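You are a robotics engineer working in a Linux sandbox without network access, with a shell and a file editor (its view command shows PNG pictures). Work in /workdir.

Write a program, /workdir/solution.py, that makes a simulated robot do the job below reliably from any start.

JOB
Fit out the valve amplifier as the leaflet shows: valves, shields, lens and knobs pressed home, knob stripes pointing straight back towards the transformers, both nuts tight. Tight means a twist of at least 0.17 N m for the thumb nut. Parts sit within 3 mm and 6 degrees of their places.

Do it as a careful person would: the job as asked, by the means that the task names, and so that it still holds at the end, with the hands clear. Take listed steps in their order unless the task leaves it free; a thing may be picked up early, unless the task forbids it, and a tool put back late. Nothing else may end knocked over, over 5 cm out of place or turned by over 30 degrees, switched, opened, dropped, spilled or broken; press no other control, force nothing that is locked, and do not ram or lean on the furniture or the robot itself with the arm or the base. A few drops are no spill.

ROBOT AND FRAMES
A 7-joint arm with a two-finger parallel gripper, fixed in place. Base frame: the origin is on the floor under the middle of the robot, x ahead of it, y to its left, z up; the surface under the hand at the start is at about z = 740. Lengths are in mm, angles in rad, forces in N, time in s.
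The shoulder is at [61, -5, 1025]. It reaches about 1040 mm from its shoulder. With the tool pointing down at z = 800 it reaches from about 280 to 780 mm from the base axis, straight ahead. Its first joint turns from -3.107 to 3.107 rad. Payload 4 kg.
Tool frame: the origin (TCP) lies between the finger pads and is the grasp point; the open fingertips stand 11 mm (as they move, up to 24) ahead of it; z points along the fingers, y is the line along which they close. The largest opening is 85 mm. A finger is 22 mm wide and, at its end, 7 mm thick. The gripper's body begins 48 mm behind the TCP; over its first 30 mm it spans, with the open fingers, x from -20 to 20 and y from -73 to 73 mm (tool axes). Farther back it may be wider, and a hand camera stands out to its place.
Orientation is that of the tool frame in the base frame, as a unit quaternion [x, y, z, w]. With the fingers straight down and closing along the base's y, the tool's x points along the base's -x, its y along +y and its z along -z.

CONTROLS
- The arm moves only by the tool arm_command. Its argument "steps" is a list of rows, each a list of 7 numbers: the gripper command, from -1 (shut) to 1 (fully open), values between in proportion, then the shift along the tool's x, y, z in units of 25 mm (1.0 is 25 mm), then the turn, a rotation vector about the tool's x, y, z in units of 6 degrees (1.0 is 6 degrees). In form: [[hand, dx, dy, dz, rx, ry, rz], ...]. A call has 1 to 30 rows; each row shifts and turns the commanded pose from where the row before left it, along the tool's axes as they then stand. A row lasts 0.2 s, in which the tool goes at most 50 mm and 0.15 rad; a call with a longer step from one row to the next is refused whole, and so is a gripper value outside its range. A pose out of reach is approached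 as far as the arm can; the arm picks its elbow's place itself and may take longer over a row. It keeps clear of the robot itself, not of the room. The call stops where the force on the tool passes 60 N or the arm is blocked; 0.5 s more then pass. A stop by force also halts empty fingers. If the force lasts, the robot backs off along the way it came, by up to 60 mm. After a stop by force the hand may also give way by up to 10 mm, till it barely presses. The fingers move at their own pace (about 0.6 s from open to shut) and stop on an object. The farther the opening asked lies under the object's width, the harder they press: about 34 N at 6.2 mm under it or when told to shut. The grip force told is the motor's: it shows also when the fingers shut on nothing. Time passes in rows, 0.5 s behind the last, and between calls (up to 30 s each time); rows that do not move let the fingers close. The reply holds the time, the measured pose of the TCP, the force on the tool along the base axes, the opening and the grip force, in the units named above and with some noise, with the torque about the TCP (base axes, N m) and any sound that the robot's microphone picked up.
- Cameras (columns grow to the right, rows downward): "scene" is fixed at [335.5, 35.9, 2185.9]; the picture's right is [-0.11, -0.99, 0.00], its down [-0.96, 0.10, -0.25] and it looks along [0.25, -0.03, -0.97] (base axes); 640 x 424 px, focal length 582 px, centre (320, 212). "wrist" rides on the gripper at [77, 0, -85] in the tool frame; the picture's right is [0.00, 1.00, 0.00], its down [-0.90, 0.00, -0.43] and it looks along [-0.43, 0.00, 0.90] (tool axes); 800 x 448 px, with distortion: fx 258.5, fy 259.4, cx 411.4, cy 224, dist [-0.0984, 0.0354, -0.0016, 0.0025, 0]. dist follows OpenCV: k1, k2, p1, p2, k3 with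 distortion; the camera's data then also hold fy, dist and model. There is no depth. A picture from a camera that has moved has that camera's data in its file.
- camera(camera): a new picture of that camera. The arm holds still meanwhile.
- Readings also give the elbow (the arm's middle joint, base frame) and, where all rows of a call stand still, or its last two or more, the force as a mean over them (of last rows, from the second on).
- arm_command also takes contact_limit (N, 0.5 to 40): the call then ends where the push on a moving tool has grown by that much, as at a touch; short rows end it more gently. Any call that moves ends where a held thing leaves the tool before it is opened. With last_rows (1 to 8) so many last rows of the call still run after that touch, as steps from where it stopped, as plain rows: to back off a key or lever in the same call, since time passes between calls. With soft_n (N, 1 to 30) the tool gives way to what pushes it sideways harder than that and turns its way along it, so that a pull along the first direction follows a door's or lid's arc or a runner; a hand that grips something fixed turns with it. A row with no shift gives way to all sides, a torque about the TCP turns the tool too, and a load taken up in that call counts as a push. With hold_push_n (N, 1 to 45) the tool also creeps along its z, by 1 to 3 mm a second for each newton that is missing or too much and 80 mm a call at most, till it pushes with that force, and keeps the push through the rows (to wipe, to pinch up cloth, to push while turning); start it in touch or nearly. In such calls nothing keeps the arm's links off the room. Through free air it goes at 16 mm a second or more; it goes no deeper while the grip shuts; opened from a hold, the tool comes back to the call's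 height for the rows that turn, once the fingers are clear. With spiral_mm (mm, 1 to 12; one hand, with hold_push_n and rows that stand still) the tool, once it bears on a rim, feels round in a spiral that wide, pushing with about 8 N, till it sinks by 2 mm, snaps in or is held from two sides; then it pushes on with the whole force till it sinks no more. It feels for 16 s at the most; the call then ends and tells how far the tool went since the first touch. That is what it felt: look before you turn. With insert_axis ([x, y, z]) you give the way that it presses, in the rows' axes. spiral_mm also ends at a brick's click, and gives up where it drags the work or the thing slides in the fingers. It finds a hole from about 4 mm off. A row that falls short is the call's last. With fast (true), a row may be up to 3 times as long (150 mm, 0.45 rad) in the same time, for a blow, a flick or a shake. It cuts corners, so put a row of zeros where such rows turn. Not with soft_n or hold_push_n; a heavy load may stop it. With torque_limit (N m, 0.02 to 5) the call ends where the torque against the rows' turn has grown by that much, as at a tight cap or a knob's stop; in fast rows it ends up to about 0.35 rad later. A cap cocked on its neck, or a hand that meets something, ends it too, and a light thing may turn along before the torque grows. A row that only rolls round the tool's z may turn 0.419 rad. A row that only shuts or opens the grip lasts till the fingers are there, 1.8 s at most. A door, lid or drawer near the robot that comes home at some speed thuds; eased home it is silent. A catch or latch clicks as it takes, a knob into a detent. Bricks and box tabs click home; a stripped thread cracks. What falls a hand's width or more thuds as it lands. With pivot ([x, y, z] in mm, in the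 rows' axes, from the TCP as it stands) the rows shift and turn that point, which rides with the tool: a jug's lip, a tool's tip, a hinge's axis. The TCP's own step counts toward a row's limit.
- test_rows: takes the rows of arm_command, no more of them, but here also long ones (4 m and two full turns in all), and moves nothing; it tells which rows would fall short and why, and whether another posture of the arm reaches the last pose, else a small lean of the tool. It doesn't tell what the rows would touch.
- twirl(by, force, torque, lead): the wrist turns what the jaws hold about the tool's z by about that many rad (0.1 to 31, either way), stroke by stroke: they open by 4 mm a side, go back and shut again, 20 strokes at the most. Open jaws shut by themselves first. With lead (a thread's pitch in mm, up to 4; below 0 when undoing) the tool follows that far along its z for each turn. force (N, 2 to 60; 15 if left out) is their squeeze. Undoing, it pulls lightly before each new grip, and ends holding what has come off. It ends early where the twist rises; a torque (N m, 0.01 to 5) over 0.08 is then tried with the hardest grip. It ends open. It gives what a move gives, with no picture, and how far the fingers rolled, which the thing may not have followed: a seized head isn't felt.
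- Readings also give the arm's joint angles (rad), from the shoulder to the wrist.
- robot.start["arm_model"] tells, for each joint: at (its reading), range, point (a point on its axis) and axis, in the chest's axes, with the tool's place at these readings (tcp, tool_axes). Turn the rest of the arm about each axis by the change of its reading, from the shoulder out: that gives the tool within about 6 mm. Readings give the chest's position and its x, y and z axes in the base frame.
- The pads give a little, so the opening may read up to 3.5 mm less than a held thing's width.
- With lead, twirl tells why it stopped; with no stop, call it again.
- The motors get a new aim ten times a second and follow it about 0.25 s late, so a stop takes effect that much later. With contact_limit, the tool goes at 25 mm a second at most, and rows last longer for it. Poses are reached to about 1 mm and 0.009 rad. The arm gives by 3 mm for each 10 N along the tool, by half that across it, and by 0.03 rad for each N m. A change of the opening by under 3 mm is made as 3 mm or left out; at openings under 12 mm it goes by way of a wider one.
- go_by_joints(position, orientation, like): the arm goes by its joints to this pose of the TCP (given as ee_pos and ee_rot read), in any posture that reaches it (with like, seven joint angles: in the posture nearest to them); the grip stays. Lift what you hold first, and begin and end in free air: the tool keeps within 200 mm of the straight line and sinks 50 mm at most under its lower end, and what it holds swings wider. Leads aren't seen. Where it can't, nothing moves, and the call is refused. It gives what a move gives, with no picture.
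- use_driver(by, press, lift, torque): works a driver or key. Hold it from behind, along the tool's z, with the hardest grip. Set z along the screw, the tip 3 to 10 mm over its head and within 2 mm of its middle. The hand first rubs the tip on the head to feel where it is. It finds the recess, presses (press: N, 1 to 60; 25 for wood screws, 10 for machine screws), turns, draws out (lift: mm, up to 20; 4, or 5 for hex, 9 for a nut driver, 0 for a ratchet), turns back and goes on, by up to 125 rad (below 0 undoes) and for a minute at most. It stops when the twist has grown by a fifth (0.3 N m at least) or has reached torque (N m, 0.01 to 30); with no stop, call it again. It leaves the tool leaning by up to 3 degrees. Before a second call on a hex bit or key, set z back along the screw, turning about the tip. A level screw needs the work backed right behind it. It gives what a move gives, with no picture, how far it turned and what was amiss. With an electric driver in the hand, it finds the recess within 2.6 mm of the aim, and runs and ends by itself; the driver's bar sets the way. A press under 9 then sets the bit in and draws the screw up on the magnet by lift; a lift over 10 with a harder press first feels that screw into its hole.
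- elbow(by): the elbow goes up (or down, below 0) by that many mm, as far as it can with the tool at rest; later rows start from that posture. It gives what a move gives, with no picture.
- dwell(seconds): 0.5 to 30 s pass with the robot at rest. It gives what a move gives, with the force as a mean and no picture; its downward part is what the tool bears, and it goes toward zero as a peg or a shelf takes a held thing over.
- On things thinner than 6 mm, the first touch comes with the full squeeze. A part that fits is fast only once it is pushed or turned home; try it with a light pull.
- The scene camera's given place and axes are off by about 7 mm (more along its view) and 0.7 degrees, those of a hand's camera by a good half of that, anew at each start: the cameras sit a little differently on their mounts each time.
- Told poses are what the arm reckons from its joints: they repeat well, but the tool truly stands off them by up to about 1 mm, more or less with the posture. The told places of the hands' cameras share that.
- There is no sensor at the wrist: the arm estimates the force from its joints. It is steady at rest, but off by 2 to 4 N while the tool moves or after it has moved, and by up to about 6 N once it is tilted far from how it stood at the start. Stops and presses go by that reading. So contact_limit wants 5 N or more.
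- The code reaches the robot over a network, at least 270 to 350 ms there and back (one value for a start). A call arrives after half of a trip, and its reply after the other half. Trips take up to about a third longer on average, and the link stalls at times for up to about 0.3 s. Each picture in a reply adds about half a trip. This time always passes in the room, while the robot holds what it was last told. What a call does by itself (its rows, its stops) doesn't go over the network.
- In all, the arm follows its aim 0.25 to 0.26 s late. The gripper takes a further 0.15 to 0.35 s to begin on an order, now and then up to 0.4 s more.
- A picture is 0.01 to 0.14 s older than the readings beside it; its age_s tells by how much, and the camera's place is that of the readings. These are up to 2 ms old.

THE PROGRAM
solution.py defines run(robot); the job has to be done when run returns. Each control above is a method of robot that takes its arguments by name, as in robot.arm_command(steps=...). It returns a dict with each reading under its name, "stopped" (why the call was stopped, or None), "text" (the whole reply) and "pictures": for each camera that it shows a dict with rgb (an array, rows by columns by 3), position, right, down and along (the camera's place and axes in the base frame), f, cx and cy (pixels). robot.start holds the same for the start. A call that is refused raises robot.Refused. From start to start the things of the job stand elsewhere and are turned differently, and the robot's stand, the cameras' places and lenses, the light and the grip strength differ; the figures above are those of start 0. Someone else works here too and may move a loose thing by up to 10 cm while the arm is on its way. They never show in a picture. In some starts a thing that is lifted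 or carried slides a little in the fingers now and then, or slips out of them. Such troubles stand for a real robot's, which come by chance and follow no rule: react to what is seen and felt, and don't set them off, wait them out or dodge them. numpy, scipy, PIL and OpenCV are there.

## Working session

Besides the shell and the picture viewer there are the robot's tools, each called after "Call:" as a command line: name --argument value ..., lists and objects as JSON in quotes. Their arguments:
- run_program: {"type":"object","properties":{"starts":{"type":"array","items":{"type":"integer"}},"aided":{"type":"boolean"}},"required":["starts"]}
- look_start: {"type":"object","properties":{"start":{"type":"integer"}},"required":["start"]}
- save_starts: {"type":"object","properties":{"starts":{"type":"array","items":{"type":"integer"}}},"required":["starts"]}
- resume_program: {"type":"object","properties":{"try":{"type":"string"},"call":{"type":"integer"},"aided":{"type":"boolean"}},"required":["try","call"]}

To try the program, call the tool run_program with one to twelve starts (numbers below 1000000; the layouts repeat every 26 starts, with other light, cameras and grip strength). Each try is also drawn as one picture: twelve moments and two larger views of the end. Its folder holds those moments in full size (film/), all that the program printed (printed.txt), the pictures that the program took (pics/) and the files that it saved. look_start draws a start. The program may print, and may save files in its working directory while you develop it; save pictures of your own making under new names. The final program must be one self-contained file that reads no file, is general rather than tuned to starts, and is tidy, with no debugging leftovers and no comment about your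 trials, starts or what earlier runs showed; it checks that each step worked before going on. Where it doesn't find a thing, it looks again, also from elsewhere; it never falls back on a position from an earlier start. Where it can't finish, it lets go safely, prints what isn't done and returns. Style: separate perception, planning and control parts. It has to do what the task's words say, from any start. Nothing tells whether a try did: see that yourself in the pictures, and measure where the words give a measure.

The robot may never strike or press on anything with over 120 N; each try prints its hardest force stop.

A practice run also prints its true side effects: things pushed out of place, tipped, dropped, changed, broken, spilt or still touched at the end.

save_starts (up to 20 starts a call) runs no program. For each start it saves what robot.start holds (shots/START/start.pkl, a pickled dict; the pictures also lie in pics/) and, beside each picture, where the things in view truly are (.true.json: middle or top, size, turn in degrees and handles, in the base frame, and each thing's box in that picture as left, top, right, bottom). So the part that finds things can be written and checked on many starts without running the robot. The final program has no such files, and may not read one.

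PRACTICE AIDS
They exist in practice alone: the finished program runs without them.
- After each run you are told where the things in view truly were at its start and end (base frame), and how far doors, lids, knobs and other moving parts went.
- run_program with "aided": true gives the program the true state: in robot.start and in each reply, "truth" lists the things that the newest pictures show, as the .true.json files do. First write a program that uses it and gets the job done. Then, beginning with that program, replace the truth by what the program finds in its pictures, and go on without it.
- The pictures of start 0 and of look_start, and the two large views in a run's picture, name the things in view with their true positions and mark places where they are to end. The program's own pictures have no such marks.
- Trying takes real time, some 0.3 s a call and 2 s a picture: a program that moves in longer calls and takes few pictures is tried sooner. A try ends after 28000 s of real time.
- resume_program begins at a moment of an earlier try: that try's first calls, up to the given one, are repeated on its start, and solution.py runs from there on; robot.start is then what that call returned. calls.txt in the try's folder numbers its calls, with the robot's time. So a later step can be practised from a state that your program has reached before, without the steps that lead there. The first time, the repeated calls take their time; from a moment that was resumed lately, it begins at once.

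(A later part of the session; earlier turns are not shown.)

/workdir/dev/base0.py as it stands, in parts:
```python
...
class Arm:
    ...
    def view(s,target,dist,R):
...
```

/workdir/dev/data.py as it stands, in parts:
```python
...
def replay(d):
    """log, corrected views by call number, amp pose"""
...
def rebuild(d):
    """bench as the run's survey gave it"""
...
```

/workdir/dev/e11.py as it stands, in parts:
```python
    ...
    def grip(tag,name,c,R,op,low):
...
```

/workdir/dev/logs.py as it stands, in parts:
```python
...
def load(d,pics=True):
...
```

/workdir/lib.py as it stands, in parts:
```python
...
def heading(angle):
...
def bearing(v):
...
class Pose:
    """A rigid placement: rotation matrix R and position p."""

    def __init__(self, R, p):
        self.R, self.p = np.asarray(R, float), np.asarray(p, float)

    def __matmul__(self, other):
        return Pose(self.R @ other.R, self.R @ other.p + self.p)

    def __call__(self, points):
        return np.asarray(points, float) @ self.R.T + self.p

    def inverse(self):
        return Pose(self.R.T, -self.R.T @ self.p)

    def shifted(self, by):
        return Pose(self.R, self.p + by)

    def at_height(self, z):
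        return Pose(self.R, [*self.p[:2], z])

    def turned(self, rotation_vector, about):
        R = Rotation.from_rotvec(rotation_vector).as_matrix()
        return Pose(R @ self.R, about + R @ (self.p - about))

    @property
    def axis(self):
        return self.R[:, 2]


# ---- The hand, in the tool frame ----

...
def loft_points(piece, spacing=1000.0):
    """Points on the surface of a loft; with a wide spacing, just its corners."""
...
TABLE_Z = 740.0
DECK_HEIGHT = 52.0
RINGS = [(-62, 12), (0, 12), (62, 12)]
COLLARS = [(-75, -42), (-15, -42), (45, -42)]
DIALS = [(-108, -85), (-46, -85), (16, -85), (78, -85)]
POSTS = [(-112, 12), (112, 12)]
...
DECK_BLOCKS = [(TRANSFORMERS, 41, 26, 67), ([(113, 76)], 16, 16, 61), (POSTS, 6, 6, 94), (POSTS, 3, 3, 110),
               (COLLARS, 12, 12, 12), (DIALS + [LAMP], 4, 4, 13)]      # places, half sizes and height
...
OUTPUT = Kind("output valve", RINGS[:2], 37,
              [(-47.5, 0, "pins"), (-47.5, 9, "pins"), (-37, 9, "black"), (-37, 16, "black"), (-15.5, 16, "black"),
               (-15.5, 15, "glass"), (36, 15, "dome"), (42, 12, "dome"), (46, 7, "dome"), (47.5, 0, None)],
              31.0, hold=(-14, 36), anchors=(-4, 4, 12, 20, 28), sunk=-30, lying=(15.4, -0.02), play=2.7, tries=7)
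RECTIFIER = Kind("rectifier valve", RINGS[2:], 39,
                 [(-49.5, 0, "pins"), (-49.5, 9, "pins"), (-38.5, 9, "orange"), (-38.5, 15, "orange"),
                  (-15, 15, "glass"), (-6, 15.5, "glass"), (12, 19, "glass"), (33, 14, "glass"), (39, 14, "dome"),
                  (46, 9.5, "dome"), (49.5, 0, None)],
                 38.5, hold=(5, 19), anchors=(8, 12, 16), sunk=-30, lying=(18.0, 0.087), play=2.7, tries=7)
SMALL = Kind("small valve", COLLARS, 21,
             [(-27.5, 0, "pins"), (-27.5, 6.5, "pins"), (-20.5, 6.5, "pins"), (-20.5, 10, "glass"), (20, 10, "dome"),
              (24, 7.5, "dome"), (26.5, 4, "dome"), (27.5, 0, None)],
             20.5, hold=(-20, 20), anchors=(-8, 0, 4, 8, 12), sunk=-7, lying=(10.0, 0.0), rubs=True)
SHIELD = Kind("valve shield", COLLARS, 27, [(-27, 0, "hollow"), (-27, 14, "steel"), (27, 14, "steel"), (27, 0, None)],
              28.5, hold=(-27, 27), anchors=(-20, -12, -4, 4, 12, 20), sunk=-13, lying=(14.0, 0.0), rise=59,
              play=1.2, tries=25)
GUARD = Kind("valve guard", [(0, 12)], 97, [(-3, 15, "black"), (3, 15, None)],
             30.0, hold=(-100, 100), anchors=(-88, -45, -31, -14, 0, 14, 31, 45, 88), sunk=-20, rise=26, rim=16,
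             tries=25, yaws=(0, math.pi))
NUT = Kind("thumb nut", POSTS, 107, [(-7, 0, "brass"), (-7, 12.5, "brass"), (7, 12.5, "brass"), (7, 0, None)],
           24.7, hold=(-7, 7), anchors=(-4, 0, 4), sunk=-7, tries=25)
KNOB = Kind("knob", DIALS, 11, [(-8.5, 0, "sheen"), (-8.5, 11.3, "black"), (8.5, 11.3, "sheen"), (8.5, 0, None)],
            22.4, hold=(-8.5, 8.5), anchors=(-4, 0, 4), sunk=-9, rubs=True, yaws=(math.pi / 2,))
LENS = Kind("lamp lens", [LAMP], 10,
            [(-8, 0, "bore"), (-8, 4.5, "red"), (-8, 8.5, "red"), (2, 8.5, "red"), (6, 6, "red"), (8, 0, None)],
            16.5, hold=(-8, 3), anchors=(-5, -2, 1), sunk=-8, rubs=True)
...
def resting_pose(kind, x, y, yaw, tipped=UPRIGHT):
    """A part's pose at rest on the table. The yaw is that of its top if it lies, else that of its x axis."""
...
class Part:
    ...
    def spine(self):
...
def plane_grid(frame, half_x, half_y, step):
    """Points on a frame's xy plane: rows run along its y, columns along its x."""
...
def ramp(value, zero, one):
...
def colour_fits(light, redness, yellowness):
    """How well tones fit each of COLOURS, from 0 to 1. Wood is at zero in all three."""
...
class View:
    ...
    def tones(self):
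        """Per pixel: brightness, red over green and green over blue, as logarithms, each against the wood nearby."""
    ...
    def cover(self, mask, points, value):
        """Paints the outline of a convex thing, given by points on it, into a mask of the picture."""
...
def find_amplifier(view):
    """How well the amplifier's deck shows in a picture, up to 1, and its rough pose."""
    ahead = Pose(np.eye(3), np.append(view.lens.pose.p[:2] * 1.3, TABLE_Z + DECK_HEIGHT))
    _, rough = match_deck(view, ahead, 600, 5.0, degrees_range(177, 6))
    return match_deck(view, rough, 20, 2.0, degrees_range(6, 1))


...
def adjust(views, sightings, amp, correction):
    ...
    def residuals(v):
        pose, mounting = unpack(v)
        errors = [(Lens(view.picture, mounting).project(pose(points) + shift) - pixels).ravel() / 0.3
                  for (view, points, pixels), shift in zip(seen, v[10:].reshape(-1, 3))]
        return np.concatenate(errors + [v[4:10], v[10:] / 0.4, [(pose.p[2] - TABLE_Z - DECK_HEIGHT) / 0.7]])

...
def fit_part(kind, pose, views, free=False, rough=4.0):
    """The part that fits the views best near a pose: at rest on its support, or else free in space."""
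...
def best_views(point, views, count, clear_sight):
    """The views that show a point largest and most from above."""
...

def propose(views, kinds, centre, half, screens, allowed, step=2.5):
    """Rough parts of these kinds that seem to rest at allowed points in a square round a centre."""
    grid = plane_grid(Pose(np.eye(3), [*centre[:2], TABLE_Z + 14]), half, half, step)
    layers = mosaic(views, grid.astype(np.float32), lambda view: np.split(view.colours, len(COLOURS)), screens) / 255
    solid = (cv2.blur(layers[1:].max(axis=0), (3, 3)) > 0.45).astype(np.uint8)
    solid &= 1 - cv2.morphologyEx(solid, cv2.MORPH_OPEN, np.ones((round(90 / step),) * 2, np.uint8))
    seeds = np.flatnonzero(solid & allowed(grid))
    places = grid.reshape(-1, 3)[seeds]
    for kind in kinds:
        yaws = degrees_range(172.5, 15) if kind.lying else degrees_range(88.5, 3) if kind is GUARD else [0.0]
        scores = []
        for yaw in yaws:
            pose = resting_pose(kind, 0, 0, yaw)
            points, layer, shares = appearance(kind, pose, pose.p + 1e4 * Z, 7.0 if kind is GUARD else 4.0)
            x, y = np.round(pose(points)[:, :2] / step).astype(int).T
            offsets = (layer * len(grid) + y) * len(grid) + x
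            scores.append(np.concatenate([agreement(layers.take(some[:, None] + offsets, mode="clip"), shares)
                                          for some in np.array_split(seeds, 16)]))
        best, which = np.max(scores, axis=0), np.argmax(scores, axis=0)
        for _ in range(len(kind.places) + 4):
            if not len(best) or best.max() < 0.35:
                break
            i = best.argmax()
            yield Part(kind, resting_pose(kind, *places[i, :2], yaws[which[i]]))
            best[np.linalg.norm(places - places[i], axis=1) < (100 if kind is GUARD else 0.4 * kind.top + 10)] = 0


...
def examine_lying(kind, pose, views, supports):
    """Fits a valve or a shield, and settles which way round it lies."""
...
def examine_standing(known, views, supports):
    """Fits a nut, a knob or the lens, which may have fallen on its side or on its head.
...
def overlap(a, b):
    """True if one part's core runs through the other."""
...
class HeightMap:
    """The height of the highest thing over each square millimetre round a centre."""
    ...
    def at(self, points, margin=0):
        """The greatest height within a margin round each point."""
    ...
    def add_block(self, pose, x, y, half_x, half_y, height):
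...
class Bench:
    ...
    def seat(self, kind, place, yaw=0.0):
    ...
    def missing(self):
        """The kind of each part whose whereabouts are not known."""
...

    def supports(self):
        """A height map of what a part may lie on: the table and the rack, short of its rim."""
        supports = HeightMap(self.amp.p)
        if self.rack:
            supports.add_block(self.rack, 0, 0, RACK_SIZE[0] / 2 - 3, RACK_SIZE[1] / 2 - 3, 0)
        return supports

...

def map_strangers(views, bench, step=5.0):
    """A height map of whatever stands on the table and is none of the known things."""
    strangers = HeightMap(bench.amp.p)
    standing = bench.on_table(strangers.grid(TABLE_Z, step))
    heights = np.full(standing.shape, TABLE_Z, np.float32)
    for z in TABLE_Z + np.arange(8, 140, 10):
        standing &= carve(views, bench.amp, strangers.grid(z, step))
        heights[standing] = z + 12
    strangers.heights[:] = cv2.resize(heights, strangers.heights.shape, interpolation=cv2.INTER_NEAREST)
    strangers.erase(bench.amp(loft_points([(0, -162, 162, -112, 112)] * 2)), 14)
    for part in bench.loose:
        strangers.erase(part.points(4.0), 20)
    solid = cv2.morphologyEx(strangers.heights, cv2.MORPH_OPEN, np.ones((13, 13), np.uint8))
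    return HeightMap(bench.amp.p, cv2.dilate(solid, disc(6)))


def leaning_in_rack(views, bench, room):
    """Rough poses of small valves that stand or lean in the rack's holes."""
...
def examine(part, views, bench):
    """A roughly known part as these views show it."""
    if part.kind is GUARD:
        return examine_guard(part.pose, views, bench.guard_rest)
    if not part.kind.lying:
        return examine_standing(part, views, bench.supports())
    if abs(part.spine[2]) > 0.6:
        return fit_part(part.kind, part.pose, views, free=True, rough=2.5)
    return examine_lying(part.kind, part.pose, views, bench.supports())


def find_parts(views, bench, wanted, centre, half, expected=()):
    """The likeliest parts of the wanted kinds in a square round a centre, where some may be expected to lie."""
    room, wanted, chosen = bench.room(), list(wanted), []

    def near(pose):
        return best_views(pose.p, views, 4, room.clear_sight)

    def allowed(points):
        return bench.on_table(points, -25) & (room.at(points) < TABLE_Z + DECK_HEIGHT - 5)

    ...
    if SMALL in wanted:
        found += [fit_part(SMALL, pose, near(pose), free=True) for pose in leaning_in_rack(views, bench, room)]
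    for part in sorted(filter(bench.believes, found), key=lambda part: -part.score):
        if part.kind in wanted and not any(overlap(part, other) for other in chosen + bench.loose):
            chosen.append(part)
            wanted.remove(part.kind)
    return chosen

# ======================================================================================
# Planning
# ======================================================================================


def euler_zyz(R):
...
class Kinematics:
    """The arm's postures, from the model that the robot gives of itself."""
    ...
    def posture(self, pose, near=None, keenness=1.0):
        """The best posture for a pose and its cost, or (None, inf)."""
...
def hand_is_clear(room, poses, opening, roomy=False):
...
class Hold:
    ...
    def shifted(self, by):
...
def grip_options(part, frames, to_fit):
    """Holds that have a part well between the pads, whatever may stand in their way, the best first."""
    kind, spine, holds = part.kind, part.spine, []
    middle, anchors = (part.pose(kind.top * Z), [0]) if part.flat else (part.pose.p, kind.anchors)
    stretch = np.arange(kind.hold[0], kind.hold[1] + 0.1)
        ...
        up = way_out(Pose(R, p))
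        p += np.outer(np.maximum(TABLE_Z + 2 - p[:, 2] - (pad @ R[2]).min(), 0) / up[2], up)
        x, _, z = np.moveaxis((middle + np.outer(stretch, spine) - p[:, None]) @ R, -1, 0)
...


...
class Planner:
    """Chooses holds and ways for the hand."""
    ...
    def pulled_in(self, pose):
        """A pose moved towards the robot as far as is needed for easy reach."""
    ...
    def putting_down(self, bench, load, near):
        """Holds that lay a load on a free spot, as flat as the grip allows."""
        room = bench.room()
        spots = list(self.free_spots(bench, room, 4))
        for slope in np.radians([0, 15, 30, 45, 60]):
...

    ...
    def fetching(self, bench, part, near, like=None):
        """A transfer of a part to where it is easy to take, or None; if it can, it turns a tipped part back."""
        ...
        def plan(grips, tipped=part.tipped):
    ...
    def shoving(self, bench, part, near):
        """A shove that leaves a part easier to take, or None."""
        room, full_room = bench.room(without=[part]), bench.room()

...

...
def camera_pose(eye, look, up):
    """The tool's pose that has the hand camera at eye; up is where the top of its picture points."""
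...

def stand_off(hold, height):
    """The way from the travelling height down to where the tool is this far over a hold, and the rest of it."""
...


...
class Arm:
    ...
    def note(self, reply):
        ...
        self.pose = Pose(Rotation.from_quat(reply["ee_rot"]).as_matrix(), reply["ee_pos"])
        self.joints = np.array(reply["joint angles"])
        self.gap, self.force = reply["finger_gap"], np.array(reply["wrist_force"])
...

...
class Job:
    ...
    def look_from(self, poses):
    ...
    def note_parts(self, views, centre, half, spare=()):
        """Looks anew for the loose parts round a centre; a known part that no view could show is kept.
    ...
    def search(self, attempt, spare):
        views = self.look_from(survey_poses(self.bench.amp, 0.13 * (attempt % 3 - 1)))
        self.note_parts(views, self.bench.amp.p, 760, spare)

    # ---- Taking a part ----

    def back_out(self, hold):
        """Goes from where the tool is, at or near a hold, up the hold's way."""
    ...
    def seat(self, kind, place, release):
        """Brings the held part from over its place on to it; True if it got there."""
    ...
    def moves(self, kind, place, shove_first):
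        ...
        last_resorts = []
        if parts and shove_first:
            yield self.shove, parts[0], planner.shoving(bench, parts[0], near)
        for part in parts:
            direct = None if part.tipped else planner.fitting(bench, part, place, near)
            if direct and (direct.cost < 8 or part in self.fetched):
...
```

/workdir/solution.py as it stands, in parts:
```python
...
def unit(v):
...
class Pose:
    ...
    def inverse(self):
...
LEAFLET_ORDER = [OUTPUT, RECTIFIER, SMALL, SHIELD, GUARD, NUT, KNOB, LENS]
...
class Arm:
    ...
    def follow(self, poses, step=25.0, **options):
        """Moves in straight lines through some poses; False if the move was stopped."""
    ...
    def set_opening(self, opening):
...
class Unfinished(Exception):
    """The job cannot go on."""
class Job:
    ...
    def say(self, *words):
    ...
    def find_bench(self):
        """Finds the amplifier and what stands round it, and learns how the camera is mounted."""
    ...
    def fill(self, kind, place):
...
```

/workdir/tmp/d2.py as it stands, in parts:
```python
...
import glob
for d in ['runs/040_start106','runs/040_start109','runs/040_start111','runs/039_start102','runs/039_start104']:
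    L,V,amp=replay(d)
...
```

View /workdir/tmp/a.png

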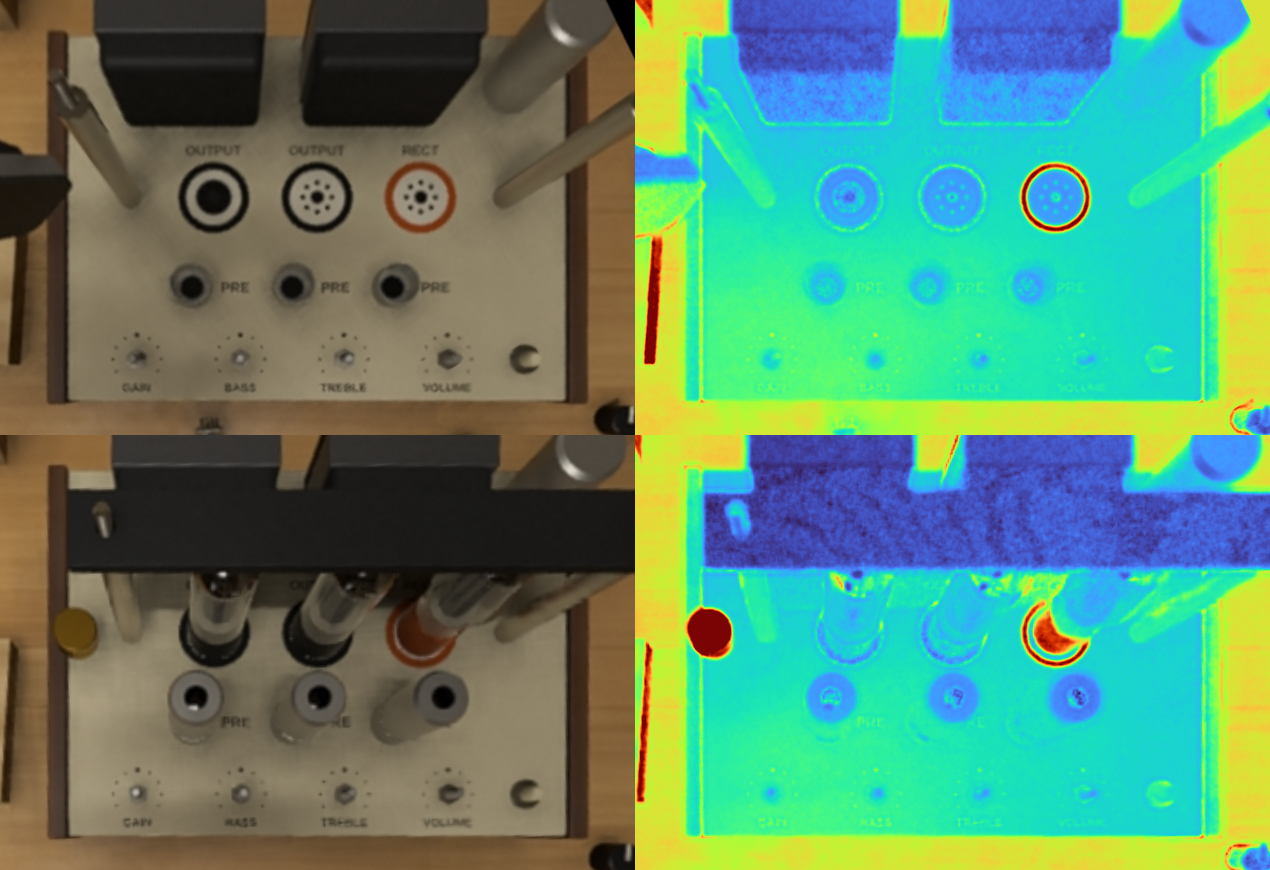

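```bash
cd /workdir && export OMP_NUM_THREADS=1 && rm -rf tmp/src_040 && cp -r src tmp/src_040 && python - <<'E'
from dev.ed import sub
sub('a2_things.py', 'DECK_HEIGHT = 52.0\n', 'DECK_HEIGHT = 52.0\nDECK_Z = TABLE_Z + DECK_HEIGHT\n')
import re
for f in ('b1_view.py','b3_room.py'):
    s=open('src/'+f).read()
    s=s.replace('TABLE_Z + DECK_HEIGHT','DECK_Z').replace('pose.p[2] - TABLE_Z - DECK_HEIGHT','pose.p[2] - DECK_Z')
    open('src/'+f,'w').write(s)
sub('a3_parts.py', '''    @property
    def flat(self):''', '''    @property
    def on_deck(self):
        return self.pose.p[2] > DECK_Z

    @property
    def flat(self):''')
sub('b2_parts.py', '''def propose(views, kinds, centre, half, screens, allowed, step=2.5):
    """Rough parts of these kinds that seem to rest at allowed points in a square round a centre."""
    grid = plane_grid(Pose(np.eye(3), [*centre[:2], TABLE_Z + 14]), half, half, step)''',
'''def propose(views, kinds, centre, half, screens, allowed, floor=TABLE_Z, step=2.5):
    """Rough parts of these kinds that seem to rest at allowed points in a square round a centre."""
    grid = plane_grid(Pose(np.eye(3), [*centre[:2], floor + 14]), half, half, step)''')
sub('b2_parts.py', '''resting_pose(kind, *places[i, :2], yaws[which[i]]))''', '''resting_pose(kind, *places[i, :2], yaws[which[i]]).shifted((floor - TABLE_Z) * Z))''')
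sub('b3_room.py', '''    def supports(self):
        """A height map of what a part may lie on: the table and the rack, short of its rim."""
        supports = HeightMap(self.amp.p)
        if self.rack:''', '''    def supports(self, on_deck=False):
        """A height map of what a part may lie on: the deck, or else the table and the rack, short of its rim."""
        supports = HeightMap(self.amp.p)
        if on_deck:
            supports.add_block(self.amp, 0, 0, 200, 150, 0)
        elif self.rack:''')
sub('b3_room.py', '''def map_strangers(''', '''class DeckView(View):
    """A view cut down to the free stretches of the amplifier's deck, with the colours that stand out there."""

    def __init__(self, view, bench):
        def block(x, y, half_x, half_y, height):
            return bench.amp(loft_points([(z, x - half_x, x + half_x, y - half_y, y + half_y) for z in (0, height)], 40))

        self.rgb, self.lens, self.tones = view.rgb, view.lens, view.tones
        free = np.zeros_like(view.clear)
        self.cover(free, block(0, 0, 147, 109, 0), 1)
        blocks = [block(*place, *size) for places, *size in [*DECK_BLOCKS, (RINGS, 19, 19, 0)] for place in places]
        for points in blocks + [part.points(4.0) for part in bench.fitted.values()]:
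            self.cover(free, points, 0)
        self.clear = view.clear * cv2.erode(free, np.ones((3, 3)))

    @functools.cached_property
    def colours(self):
        light, redness, yellowness = cv2.split(self.tones())
        deck = (ramp(light, -0.15, 0.08) * ramp(np.abs(redness + 0.17), 0.14, 0.07)
                * ramp(np.abs(yellowness + 0.2), 0.13, 0.07))
        fits = [fit * (1 - deck) for fit in colour_fits(light, redness, yellowness)[1:]]
        return (np.vstack([deck, *fits]) * 255).astype(np.uint8)


def map_strangers(''')
sub('b3_room.py', '''    if not part.kind.lying:
        return examine_standing(part, views, bench.supports())
    if abs(part.spine[2]) > 0.6:
        return fit_part(part.kind, part.pose, views, free=True, rough=2.5)
    return examine_lying(part.kind, part.pose, views, bench.supports())
''', '''    if part.on_deck:
        views = [DeckView(view, bench) for view in views]
    if not part.kind.lying:
        return examine_standing(part, views, bench.supports(part.on_deck))
    if abs(part.spine[2]) > 0.6:
        return fit_part(part.kind, part.pose, views, free=True, rough=2.5)
    return examine_lying(part.kind, part.pose, views, bench.supports(part.on_deck))


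def likeliest(found, wanted, bench):
    """The best of some found parts, as many of each kind as are wanted, and no two in one place."""
    wanted, chosen = list(wanted), []
    for part in sorted(filter(bench.believes, found), key=lambda part: -part.score):
        if part.kind in wanted and not any(overlap(part, other) for other in chosen + bench.loose):
            chosen.append(part)
            wanted.remove(part.kind)
    return chosen
''')
sub('b3_room.py', '''    room, wanted, chosen = bench.room(), list(wanted), []
''', '''    room = bench.room()
''')
sub('b3_room.py', '''    for part in sorted(filter(bench.believes, found), key=lambda part: -part.score):
        if part.kind in wanted and not any(overlap(part, other) for other in chosen + bench.loose):
            chosen.append(part)
            wanted.remove(part.kind)
    return chosen
''' if False else '''leaning_in_rack(views, bench, room)]
    for part in sorted(filter(bench.believes, found), key=lambda part: -part.score):
        if part.kind in wanted and not any(overlap(part, other) for other in chosen + bench.loose):
            chosen.append(part)
            wanted.remove(part.kind)
    return chosen
''', '''leaning_in_rack(views, bench, room)]
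    return likeliest(found, wanted, bench)


def find_fallen(views, bench):
    """The likeliest missing parts among what lies on the amplifier's deck."""
    room, wanted = bench.room(), [kind for kind in bench.missing() if kind is not GUARD]
    proposed = propose([DeckView(view, bench) for view in views], dict.fromkeys(wanted), bench.amp.p, 200, (),
                       lambda points: room.at(points) > DECK_Z - 5, DECK_Z)
    found = [examine(part, best_views(part.pose.p, views, 4, room.clear_sight), bench) for part in proposed]
    return likeliest(found, wanted, bench)
''')
sub('c2_plan.py', 'np.maximum(TABLE_Z + 2 - p[:, 2]', 'np.maximum(floor + 2 - p[:, 2]')
sub('c2_plan.py', '''    kind, spine, holds = part.kind, part.spine, []
''', '''    kind, spine, floor, holds = part.kind, part.spine, DECK_Z if part.on_deck else TABLE_Z, []
''')
sub('e_job.py', '''        self.note_parts(views, self.bench.amp.p, 760, spare)
''', '''        self.note_parts(views, self.bench.amp.p, 760, spare)
        if self.bench.missing():
            views += self.look_from(deck_poses(self.bench.amp))
            self.bench.loose += find_fallen(views, self.bench)
''')
sub('c4_looks.py', '''def stand_off(''', '''def deck_poses(amp):
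    """Poses that look straight down between the things on the amplifier's deck."""
    return [camera_pose(amp([x, y, 270]), -Z, heading(bearing(amp.p))) for y in (-60, 40) for x in (-130, 0, 130)]


def stand_off(''')
sub('e_job.py', '''        if parts and shove_first:
            yield self.shove, parts[0], planner.shoving(bench, parts[0], near)
        for part in parts:
            direct = None if part.tipped else''', '''        if parts and shove_first:
            yield self.shove, parts[0], planner.shoving(bench, parts[0], near)
        for part in parts:
            direct = None if part.tipped or part.on_deck else''')
sub('c3_planner.py', '''        """A shove that leaves a part easier to take, or None."""
''', '''        """A shove that leaves a part on the table easier to take, or None."""
        if part.on_deck:
            return None
''')
E
dev/build.sh lib.py; cat dev/drops.py; cat dev/exp.sh
```

```text
import random as _random
def _run(self):
    self.find_bench(); arm, bench = self.arm, self.bench
    _random.seed(int(bench.amp.p[0]*100))
    for kind in [KNOB,NUT,LENS,SHIELD,GUARD,SMALL,KNOB,LENS,NUT,OUTPUT,RECTIFIER,SHIELD,GUARD,LENS]:
        for part in [p for p in bench.loose if p.kind is kind]:
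            if part not in bench.loose: continue
            plan = self.planner.fitting(bench, part, kind.places[0], arm.joints) or self.planner.fetching(bench, part, arm.joints)
            if not plan or plan.grip.cost > 8 or not self.look_closely(part, plan.grip): continue
            plan = self.planner.fitting(bench, part, kind.places[0], arm.joints, plan.grip.tool) or plan
            if self.enter(plan.grip):
                arm.set_opening(0)
                rows = [r for a, b in itertools.pairwise([arm.pose, *plan.grip.way]) for r in arm.rows(a, b, 25.0)]
                k = _random.randint(1, len(rows) - 1)
                arm.opening = kind.width + 5
                for r in rows[k:]: r[0] = arm.row()[0]
                ok = arm.holds(kind)
                arm.run_rows(rows)
                self.say("drop", kind.name, part.pose.p.round(), k, len(rows), ok)
            self.back_out(plan.grip) if arm.pose.p[2] < 990 else None
            self.look_round(part.pose.p)
Job.run = _run
DEV_LIMIT = 1700
#!/bin/bash
# exp.sh FILE : library + experiment as solution.py
cd /workdir; cat src/a*.py src/b*.py src/c*.py src/d*.py src/e*.py dev/x1.py "$1" dev/wrap.py > solution.py; python -c "import solution"
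```

```bash
cd /workdir && export OMP_NUM_THREADS=1 && cat > tmp/d3.py <<'E'
from dev.data import *
import time
d='runs/040_start106'
b,V0,st=rebuild(d)
L,V,amp=replay(d)
b.loose=[p for p in b.loose if p.kind in (KNOB,LENS)]
for k in (OUTPUT,RECTIFIER,SMALL,SHIELD,GUARD):
    for pl in k.places: b.fitted[k,pl]=Part(k,b.seat(k,pl))
b.fitted[NUT,POSTS[1]]=Part(NUT,b.seat(NUT,POSTS[1]))
pl=Planner(Kinematics(st))
for lo,hi in ((672,701),(701,730),(730,759)):
    views=[V[n] for n in V.calls if lo<n<=hi]
    t=time.time(); f=find_fallen(views,b)
    print([(p.kind.name,p.pose.p.round(1),p.tipped,round(p.score,2),p.note) for p in f],round(time.time()-t,1))
b.loose+=f
t=time.time(); plan=pl.fetching(b,f[0],np.array(st['joint angles'])); print(plan and (plan.grip.cost,plan.release.cost,plan.grip.tool.p,plan.grip.tool.R,plan.grip.opening),time.time()-t)
for p in deck_poses(b.amp):
    q=pl.pulled_in(p); print(p.p,q.p-p.p,hand_is_clear(b.room(),[q],85,True),pl.kin.posture(q)[0] is not None)
E
python tmp/d3.py
```

```text
[('thumb nut', array([683.2,  83. , 798.8]), 0, np.float64(0.73), (np.float64(0.7335254412179242), np.float64(0.6115779322411015), np.float32(-0.003965378)))] 1.6
[('thumb nut', array([683.3,  83.6, 798.8]), 0, np.float64(0.8), (np.float64(0.8042784958641279), np.float64(0.6519523563825013), np.float32(-0.021066666)))] 0.7
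[('thumb nut', array([683.7,  83.3, 798.8]), 0, np.float64(0.81), (np.float64(0.8080413270127946), np.float64(0.7170403832347008), np.float32(-0.0043776035)))] 0.7
(np.float64(4.058316280240562), np.float64(0.19927229442659114), array([682.26,  96.94, 815.47]), array([[ 0.05, -0.99,  0.09],
       [-0.5 , -0.1 , -0.86],
       [ 0.87, -0.  , -0.5 ]]), 38.7) 0.5626509189605713
[582.37  72.74 951.99] [0. 0. 0.] [ True] True
[582.28 -57.26 951.99] [0. 0. 0.] [ True] True
[ 582.2  -187.26  951.99] [0. 0. 0.] [ True] True
[682.37  72.67 951.99] [0. 0. 0.] [ True] True
[682.28 -57.33 951.99] [0. 0. 0.] [ True] True
[ 682.2  -187.33  951.99] [0. 0. 0.] [ True] True
```

```bash
cd /workdir && export OMP_NUM_THREADS=1 && python - <<'E'
from dev.ed import sub
sub('c4_looks.py','amp([x, y, 270])','amp([x, y, 290])')
E
cat > dev/deck.py <<'E'


import random as _random
_seat, _search = Job.seat, Job.search
ATTEMPTS = 9
def _seat2(self, kind, place, release):
    done = self.__dict__.setdefault("dropped", set())
    first = (kind, place) not in done
    done.add((kind, place))
    p = {NUT: 1, KNOB: 0.5, LENS: 1, SHIELD: 0.3, GUARD: 0, SMALL: 0.2}.get(kind, 0.2)
    if first and _random.random() < p:
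        arm = self.arm
        back = unit((self.taken_by.tool.p - arm.pose.p) * [1, 1, 0]) * _random.uniform(0, 70)
        here = arm.pose
        arm.follow([arm.pose.shifted(back)])
        arm.set_opening(kind.width + 8)
        self.say("  DROP", kind.name, self.bench.amp.inverse()(arm.pose(self.load.pose.p)).round())
        self.load = None
        arm.follow([here])
        self.searches = 0
        return False
    return _seat(self, kind, place, release)
def _search2(self, attempt, spare):
    self.searches = getattr(self, "searches", 0) + 1
    if self.searches > 2:
        raise Unfinished("gave up")
    _search(self, attempt, spare)
    self.say("  loose", [(p.kind.name, self.bench.amp.inverse()(p.pose.p).round(), p.tipped, round(float(p.score), 2)) for p in self.bench.loose if p.on_deck], [k.name for k in self.bench.missing()])
def _work(self):
    self.find_bench()
    _random.seed(int(self.bench.amp.p[0] * 100))
    for kind in LEAFLET_ORDER:
        for place in sorted(kind.places, key=lambda place: -np.linalg.norm(self.bench.seat(kind, place).p[:2])):
            self.searches = 0
            try:
                self.fill(kind, place)
                self.to_do.remove(kind)
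            except Unfinished as e:
                self.say("  FAILED", kind.name, e)
def _back_out(self, hold, plain=Job.back_out):
    if self.arm.pose.p[2] > hold.way[-1].p[2] - 10 and not self.load:
        return
    plain(self, hold)
Job.seat, Job.search, Job.work, Job.back_out = _seat2, _search2, _work, _back_out
E
dev/build.sh solution.py dev/deck.py dev/wrap.py; python -c "import solution" && echo ok
```

```text
ok
```

Call:
run_program --starts '[106,107,108,109,110,111,112]' --aided true

```text
start 106: the program ran to its end; ended at 2681 s after 1158 calls; force stops 0; side effects: none; picture: runs/041_start106/film.png
truly, at the start (base frame, mm): valve amplifier middle [675.0, -60.0, 821.0], turned -90.0 degrees; valve guard middle [681.0, -428.0, 757.0], turned -113.0 degrees; small valve middle [352.0, 49.0, 750.0], turned 140.0 degrees; small valve middle [523.0, 6.0, 750.0], turned -86.0 degrees; small valve middle [673.0, 254.0, 773.0], turned 178.0 degrees; output valve middle [901.0, 331.0, 755.0], turned -17.0 degrees; output valve middle [389.0, 98.0, 755.0], turned -169.0 degrees; rectifier valve middle [719.0, 410.0, 758.0], turned 57.0 degrees; valve shield middle [794.0, 227.0, 754.0], turned 84.0 degrees; valve shield middle [472.0, 126.0, 754.0], turned -37.0 degrees; valve shield middle [374.0, -11.0, 754.0], turned 16.0 degrees; amplifier knob middle [412.0, -156.0, 748.0], turned 145.0 degrees; amplifier knob middle [509.0, -332.0, 748.0], turned -116.0 degrees; amplifier knob middle [548.0, -279.0, 748.0], turned -95.0 degrees; amplifier knob middle [566.0, -367.0, 748.0], turned -18.0 degrees; lamp lens middle [589.0, -407.0, 748.0], turned -102.0 degrees
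truly, at the end (base frame, mm): valve amplifier middle [675.0, -60.0, 821.0], turned -90.0 degrees; valve guard middle [687.0, -59.0, 889.0], turned -90.0 degrees; small valve middle [633.0, -105.0, 813.0], turned 154.0 degrees; small valve middle [633.0, 16.0, 813.0], turned 121.0 degrees; output valve middle [687.0, 3.0, 829.0], turned 167.0 degrees; output valve middle [688.0, -59.0, 829.0], turned 122.0 degrees; rectifier valve middle [687.0, -122.0, 831.0], turned 6.0 degrees; valve shield middle [633.0, -45.0, 819.0], turned 120.0 degrees; valve shield middle [633.0, -105.0, 819.0], turned -138.0 degrees; amplifier knob middle [590.0, -138.0, 803.0], turned -89.0 degrees; amplifier knob middle [590.0, -76.0, 803.0], turned -92.0 degrees; amplifier knob middle [590.0, 48.0, 803.0], turned -91.0 degrees; amplifier knob middle [590.0, -14.0, 803.0], turned -93.0 degrees; lamp lens middle [591.0, -216.0, 802.0], turned -92.0 degrees; thumb nut middle [687.0, 52.0, 899.0], turned 55.0 degrees; thumb nut middle [687.0, -172.0, 899.0], turned -134.0 degrees
Not fitted: valve shield, lamp lens

start 107: the program ran to its end; ended at 3304 s after 1550 calls; force stops 0; side effects: none; picture: runs/041_start107/film.png
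truly, at the start (base frame, mm): valve amplifier middle [675.0, -60.0, 821.0], turned -90.0 degrees; valve guard middle [778.0, -415.0, 757.0], turned -92.0 degrees; small valve middle [533.0, 168.0, 750.0], turned 11.0 degrees; small valve middle [618.0, 392.0, 750.0], turned -129.0 degrees; small valve middle [742.0, 312.0, 750.0], turned 143.0 degrees; output valve middle [834.0, 396.0, 755.0], turned 115.0 degrees; output valve middle [776.0, 182.0, 755.0], turned -96.0 degrees; rectifier valve middle [451.0, 279.0, 758.0], turned 25.0 degrees; valve shield middle [786.0, 274.0, 754.0], turned -40.0 degrees; valve shield middle [448.0, 93.0, 754.0], turned -114.0 degrees; valve shield middle [463.0, 24.0, 754.0], turned 16.0 degrees; amplifier knob middle [493.0, -151.0, 748.0], turned -172.0 degrees; amplifier knob middle [606.0, -313.0, 748.0], turned -117.0 degrees; amplifier knob middle [666.0, -374.0, 748.0], turned -171.0 degrees; amplifier knob middle [686.0, -443.0, 748.0], turned -86.0 degrees; lamp lens middle [609.0, -497.0, 748.0], turned 84.0 degrees
truly, at the end (base frame, mm): valve amplifier middle [675.0, -60.0, 821.0], turned -90.0 degrees; valve guard middle [687.0, -59.0, 889.0], turned -90.0 degrees; small valve middle [633.0, 16.0, 813.0], turned -142.0 degrees; small valve middle [633.0, -105.0, 813.0], turned 115.0 degrees; small valve middle [633.0, -44.0, 813.0], turned 46.0 degrees; output valve middle [687.0, -60.0, 829.0], turned 32.0 degrees; output valve middle [672.0, 14.0, 808.0], turned 37.0 degrees; rectifier valve middle [687.0, -121.0, 831.0], turned 24.0 degrees; valve shield middle [633.0, 15.0, 819.0], turned 76.0 degrees; valve shield middle [633.0, -105.0, 819.0], turned -128.0 degrees; valve shield middle [633.0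, -45.0, 819.0], turned 90.0 degrees; amplifier knob middle [590.0, -138.0, 803.0], turned -89.0 degrees; amplifier knob middle [590.0, -76.0, 803.0], turned -88.0 degrees; amplifier knob middle [597.0, 29.0, 803.0], turned -165.0 degrees; amplifier knob middle [590.0, 48.0, 803.0], turned -88.0 degrees; lamp lens middle [456.0, -276.0, 748.0], turned 29.0 degrees
Not fitted: output valve, thumb nut, knob, lamp lens

start 108: the program ran to its end; ended at 3544 s after 1605 calls; force stops 0; side effects: none; picture: runs/041_start108/film.png
truly, at the start (base frame, mm): valve amplifier middle [675.0, -60.0, 821.0], turned -90.0 degrees; valve guard middle [784.0, -393.0, 757.0], turned -81.0 degrees; small valve middle [531.0, 179.0, 750.0], turned -32.0 degrees; small valve middle [387.0, 235.0, 750.0], turned 99.0 degrees; small valve middle [692.0, 191.0, 750.0], turned -27.0 degrees; output valve middle [400.0, 173.0, 755.0], turned -13.0 degrees; output valve middle [466.0, -31.0, 755.0], turned 25.0 degrees; rectifier valve middle [849.0, 244.0, 758.0], turned 32.0 degrees; valve shield middle [748.0, 255.0, 754.0], turned -172.0 degrees; valve shield middle [872.0, 403.0, 754.0], turned 139.0 degrees; valve shield middle [477.0, 103.0, 754.0], turned 2.0 degrees; amplifier knob middle [559.0, -255.0, 748.0], turned 18.0 degrees; amplifier knob middle [673.0, -338.0, 748.0], turned -160.0 degrees; amplifier knob middle [611.0, -395.0, 748.0], turned -77.0 degrees; amplifier knob middle [452.0, -509.0, 748.0], turned -76.0 degrees; lamp lens middle [548.0, -359.0, 748.0], turned -131.0 degrees
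truly, at the end (base frame, mm): valve amplifier middle [675.0, -60.0, 821.0], turned -90.0 degrees; valve guard middle [687.0, -59.0, 889.0], turned -90.0 degrees; small valve middle [633.0, -45.0, 813.0], turned 108.0 degrees; small valve middle [633.0, -105.0, 813.0], turned 148.0 degrees; small valve middle [633.0, 15.0, 813.0], turned 19.0 degrees; output valve middle [688.0, -59.0, 829.0], turned 108.0 degrees; output valve middle [687.0, 2.0, 829.0], turned 79.0 degrees; rectifier valve middle [687.0, -122.0, 831.0], turned 75.0 degrees; valve shield middle [633.0, -105.0, 819.0], turned -145.0 degrees; valve shield middle [633.0, -45.0, 819.0], turned -103.0 degrees; valve shield middle [521.0, -50.0, 754.0], turned -89.0 degrees; amplifier knob middle [590.0, -138.0, 803.0], turned -92.0 degrees; amplifier knob middle [600.0, -49.0, 800.0], turned -91.0 degrees; amplifier knob middle [590.0, 48.0, 803.0], turned -89.0 degrees; amplifier knob middle [590.0, -76.0, 803.0], turned -90.0 degrees; lamp lens middle [590.0, -184.0, 802.0], turned -85.0 degrees
Not fitted: valve shield, thumb nut, knob

start 109: the program ran to its end; ended at 3321 s after 1602 calls; force stops 0; side effects: none; picture: runs/041_start109/film.png
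truly, at the start (base frame, mm): valve amplifier middle [625.0, -260.0, 821.0], turned -90.0 degrees; valve guard middle [691.0, -616.0, 757.0], turned -79.0 degrees; small valve middle [864.0, 115.0, 750.0], turned -107.0 degrees; small valve middle [446.0, 135.0, 750.0], turned 172.0 degrees; small valve middle [439.0, -234.0, 750.0], turned -98.0 degrees; output valve middle [839.0, 172.0, 755.0], turned 128.0 degrees; output valve middle [380.0, -141.0, 755.0], turned 15.0 degrees; rectifier valve middle [683.0, 170.0, 758.0], turned -52.0 degrees; valve shield middle [759.0, 27.0, 754.0], turned 67.0 degrees; valve shield middle [452.0, -158.0, 754.0], turned -23.0 degrees; valve shield middle [713.0, -48.0, 754.0], turned -92.0 degrees; amplifier knob middle [587.0, -468.0, 748.0], turned 135.0 degrees; amplifier knob middle [512.0, -490.0, 748.0], turned -145.0 degrees; amplifier knob middle [485.0, -582.0, 748.0], turned 25.0 degrees; amplifier knob middle [455.0, -660.0, 748.0], turned 98.0 degrees; lamp lens middle [563.0, -625.0, 748.0], turned -154.0 degrees
truly, at the end (base frame, mm): valve amplifier middle [625.0, -260.0, 821.0], turned -90.0 degrees; valve guard middle [638.0, -260.0, 890.0], turned -90.0 degrees; small valve middle [583.0, -185.0, 813.0], turned 32.0 degrees; small valve middle [583.0, -305.0, 813.0], turned 152.0 degrees; small valve middle [582.0, -245.0, 813.0], turned 112.0 degrees; output valve middle [629.0, -175.0, 840.0], turned 167.0 degrees; output valve middle [640.0, -260.0, 830.0], turned 105.0 degrees; rectifier valve middle [637.0, -322.0, 831.0], turned 89.0 degrees; valve shield middle [608.0, -258.0, 807.0], turned 161.0 degrees; valve shield middle [583.0, -305.0, 819.0], turned -156.0 degrees; valve shield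 middle [583.0, -245.0, 819.0], turned 90.0 degrees; amplifier knob middle [540.0, -338.0, 803.0], turned -92.0 degrees; amplifier knob middle [534.0, -364.0, 801.0], turned -90.0 degrees; amplifier knob middle [540.0, -276.0, 803.0], turned -91.0 degrees; amplifier knob middle [527.0, -166.0, 800.0], turned -91.0 degrees; lamp lens middle [542.0, -414.0, 802.0], turned -172.0 degrees
Not fitted: output valve, valve shield, thumb nut, knob, knob, lamp lens

start 110: the program ran to its end; ended at 4200 s after 1970 calls; force stops 2, the hardest at 65 N; side effects: none; picture: runs/041_start110/film.png
truly, at the start (base frame, mm): valve amplifier middle [625.0, -60.0, 821.0], turned -90.0 degrees; valve guard middle [663.0, -413.0, 757.0], turned -82.0 degrees; small valve middle [765.0, 317.0, 750.0], turned -15.0 degrees; small valve middle [478.0, 37.0, 750.0], turned -144.0 degrees; small valve middle [664.0, 359.0, 750.0], turned -57.0 degrees; output valve middle [487.0, 389.0, 755.0], turned -8.0 degrees; output valve middle [658.0, 166.0, 755.0], turned 20.0 degrees; rectifier valve middle [635.0, 279.0, 758.0], turned 5.0 degrees; valve shield middle [350.0, 193.0, 754.0], turned -42.0 degrees; valve shield middle [806.0, 202.0, 754.0], turned -70.0 degrees; valve shield middle [381.0, 55.0, 754.0], turned 151.0 degrees; amplifier knob middle [529.0, -261.0, 748.0], turned -59.0 degrees; amplifier knob middle [484.0, -333.0, 748.0], turned -177.0 degrees; amplifier knob middle [410.0, -357.0, 748.0], turned -133.0 degrees; amplifier knob middle [546.0, -353.0, 748.0], turned 171.0 degrees; lamp lens middle [463.0, -397.0, 748.0], turned 63.0 degrees
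truly, at the end (base frame, mm): valve amplifier middle [625.0, -60.0, 821.0], turned -90.0 degrees; valve guard middle [637.0, -59.0, 889.0], turned -90.0 degrees; small valve middle [584.0, 15.0, 813.0], turned 35.0 degrees; small valve middle [583.0, -45.0, 813.0], turned 53.0 degrees; output valve middle [637.0, -60.0, 829.0], turned 108.0 degrees; output valve middle [637.0, 2.0, 829.0], turned -178.0 degrees; rectifier valve middle [637.0, -122.0, 831.0], turned 19.0 degrees; valve shield middle [583.0, -105.0, 819.0], turned -180.0 degrees; valve shield middle [559.0, 25.0, 819.0], turned 170.0 degrees; valve shield middle [566.0, -65.0, 806.0], turned -140.0 degrees; amplifier knob middle [540.0, 48.0, 803.0], turned -92.0 degrees; amplifier knob middle [540.0, -14.0, 803.0], turned -90.0 degrees; amplifier knob middle [540.0, -138.0, 803.0], turned -89.0 degrees; amplifier knob middle [546.0, -353.0, 748.0], turned 171.0 degrees; lamp lens middle [463.0, -397.0, 748.0], turned 63.0 degrees; thumb nut middle [637.0, 52.0, 899.0], turned 52.0 degrees
dev time limit

start 111: the program ran to its end; ended at 2752 s after 1349 calls; force stops 0; side effects: amp knob2 is still touched; picture: runs/041_start111/film.png
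truly, at the start (base frame, mm): valve amplifier middle [625.0, -10.0, 821.0], turned -90.0 degrees; valve guard middle [673.0, -320.0, 757.0], turned -83.0 degrees; small valve middle [719.0, 456.0, 750.0], turned -155.0 degrees; small valve middle [519.0, 423.0, 750.0], turned 94.0 degrees; small valve middle [444.0, 112.0, 750.0], turned -4.0 degrees; output valve middle [615.0, 458.0, 755.0], turned -114.0 degrees; output valve middle [744.0, 385.0, 755.0], turned -9.0 degrees; rectifier valve middle [427.0, 311.0, 758.0], turned 55.0 degrees; valve shield middle [739.0, 289.0, 754.0], turned -165.0 degrees; valve shield middle [679.0, 202.0, 754.0], turned -19.0 degrees; valve shield middle [380.0, 184.0, 754.0], turned -82.0 degrees; amplifier knob middle [340.0, -62.0, 748.0], turned -131.0 degrees; amplifier knob middle [400.0, -202.0, 748.0], turned 176.0 degrees; amplifier knob middle [457.0, -345.0, 748.0], turned -48.0 degrees; amplifier knob middle [549.0, -411.0, 748.0], turned -68.0 degrees; lamp lens middle [501.0, -316.0, 748.0], turned 99.0 degrees
truly, at the end (base frame, mm): valve amplifier middle [625.0, -10.0, 821.0], turned -90.0 degrees; valve guard middle [636.0, -10.0, 889.0], turned -90.0 degrees; small valve middle [583.0, -55.0, 813.0], turned 114.0 degrees; output valve middle [652.0, -9.0, 807.0], turned -19.0 degrees; output valve middle [638.0, 53.0, 829.0], turned 121.0 degrees; rectifier valve middle [637.0, -72.0, 831.0], turned 44.0 degrees; valve shield middle [583.0, 5.0, 819.0], turned -86.0 degrees; valve shield middle [583.0, -55.0, 819.0], turned -152.0 degrees; valve shield middle [583.0, 65.0, 819.0], turned 136.0 degrees; amplifier knob middle [540.0, 98.0, 803.0], turned -89.0 degrees; amplifier knob middle [540.0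, -88.0, 803.0], turned -92.0 degrees; amplifier knob middle [540.0, 36.0, 803.0], turned -91.0 degrees; lamp lens middle [540.0, -134.0, 802.0], turned 175.0 degrees; thumb nut middle [645.0, 73.0, 899.0], turned 129.0 degrees; guard rest middle [673.0, -320.0, 747.0], turned -83.0 degrees; leaflet middle [879.0, -5.0, 983.0], turned -88.0 degrees
Not fitted: output valve, thumb nut, knob

start 112: the program ran to its end; ended at 2819 s after 1327 calls; force stops 0; side effects: none; picture: runs/041_start112/film.png
truly, at the start (base frame, mm): valve amplifier middle [725.0, -110.0, 821.0], turned -90.0 degrees; valve guard middle [836.0, -443.0, 757.0], turned -67.0 degrees; small valve middle [562.0, 62.0, 750.0], turned -138.0 degrees; small valve middle [846.0, 282.0, 750.0], turned 155.0 degrees; small valve middle [755.0, 267.0, 750.0], turned -174.0 degrees; output valve middle [548.0, -4.0, 755.0], turned -11.0 degrees; output valve middle [848.0, 149.0, 755.0], turned -37.0 degrees; rectifier valve middle [807.0, 312.0, 758.0], turned -153.0 degrees; valve shield middle [537.0, 335.0, 754.0], turned 39.0 degrees; valve shield middle [400.0, 170.0, 754.0], turned 66.0 degrees; valve shield middle [633.0, 319.0, 754.0], turned -153.0 degrees; amplifier knob middle [443.0, -219.0, 748.0], turned 127.0 degrees; amplifier knob middle [493.0, -300.0, 748.0], turned -138.0 degrees; amplifier knob middle [700.0, -455.0, 748.0], turned -46.0 degrees; amplifier knob middle [569.0, -393.0, 748.0], turned 21.0 degrees; lamp lens middle [410.0, -364.0, 748.0], turned -121.0 degrees
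truly, at the end (base frame, mm): valve amplifier middle [725.0, -110.0, 821.0], turned -90.0 degrees; valve guard middle [737.0, -110.0, 889.0], turned -90.0 degrees; small valve middle [683.0, -155.0, 813.0], turned 146.0 degrees; small valve middle [683.0, -95.0, 813.0], turned 86.0 degrees; output valve middle [737.0, -110.0, 829.0], turned 46.0 degrees; output valve middle [737.0, -48.0, 829.0], turned 78.0 degrees; rectifier valve middle [737.0, -172.0, 831.0], turned 64.0 degrees; valve shield middle [683.0, -95.0, 819.0], turned 166.0 degrees; valve shield middle [683.0, -155.0, 819.0], turned -132.0 degrees; valve shield middle [683.0, -35.0, 819.0], turned 123.0 degrees; amplifier knob middle [640.0, -188.0, 803.0], turned -90.0 degrees; amplifier knob middle [640.0, -126.0, 803.0], turned -90.0 degrees; amplifier knob middle [640.0, -2.0, 803.0], turned -89.0 degrees; amplifier knob middle [640.0, -64.0, 803.0], turned -90.0 degrees; lamp lens middle [640.0, -234.0, 802.0], turned -109.0 degrees; thumb nut middle [699.0, 43.0, 801.0], turned 78.0 degrees
Not fitted: thumb nut
```

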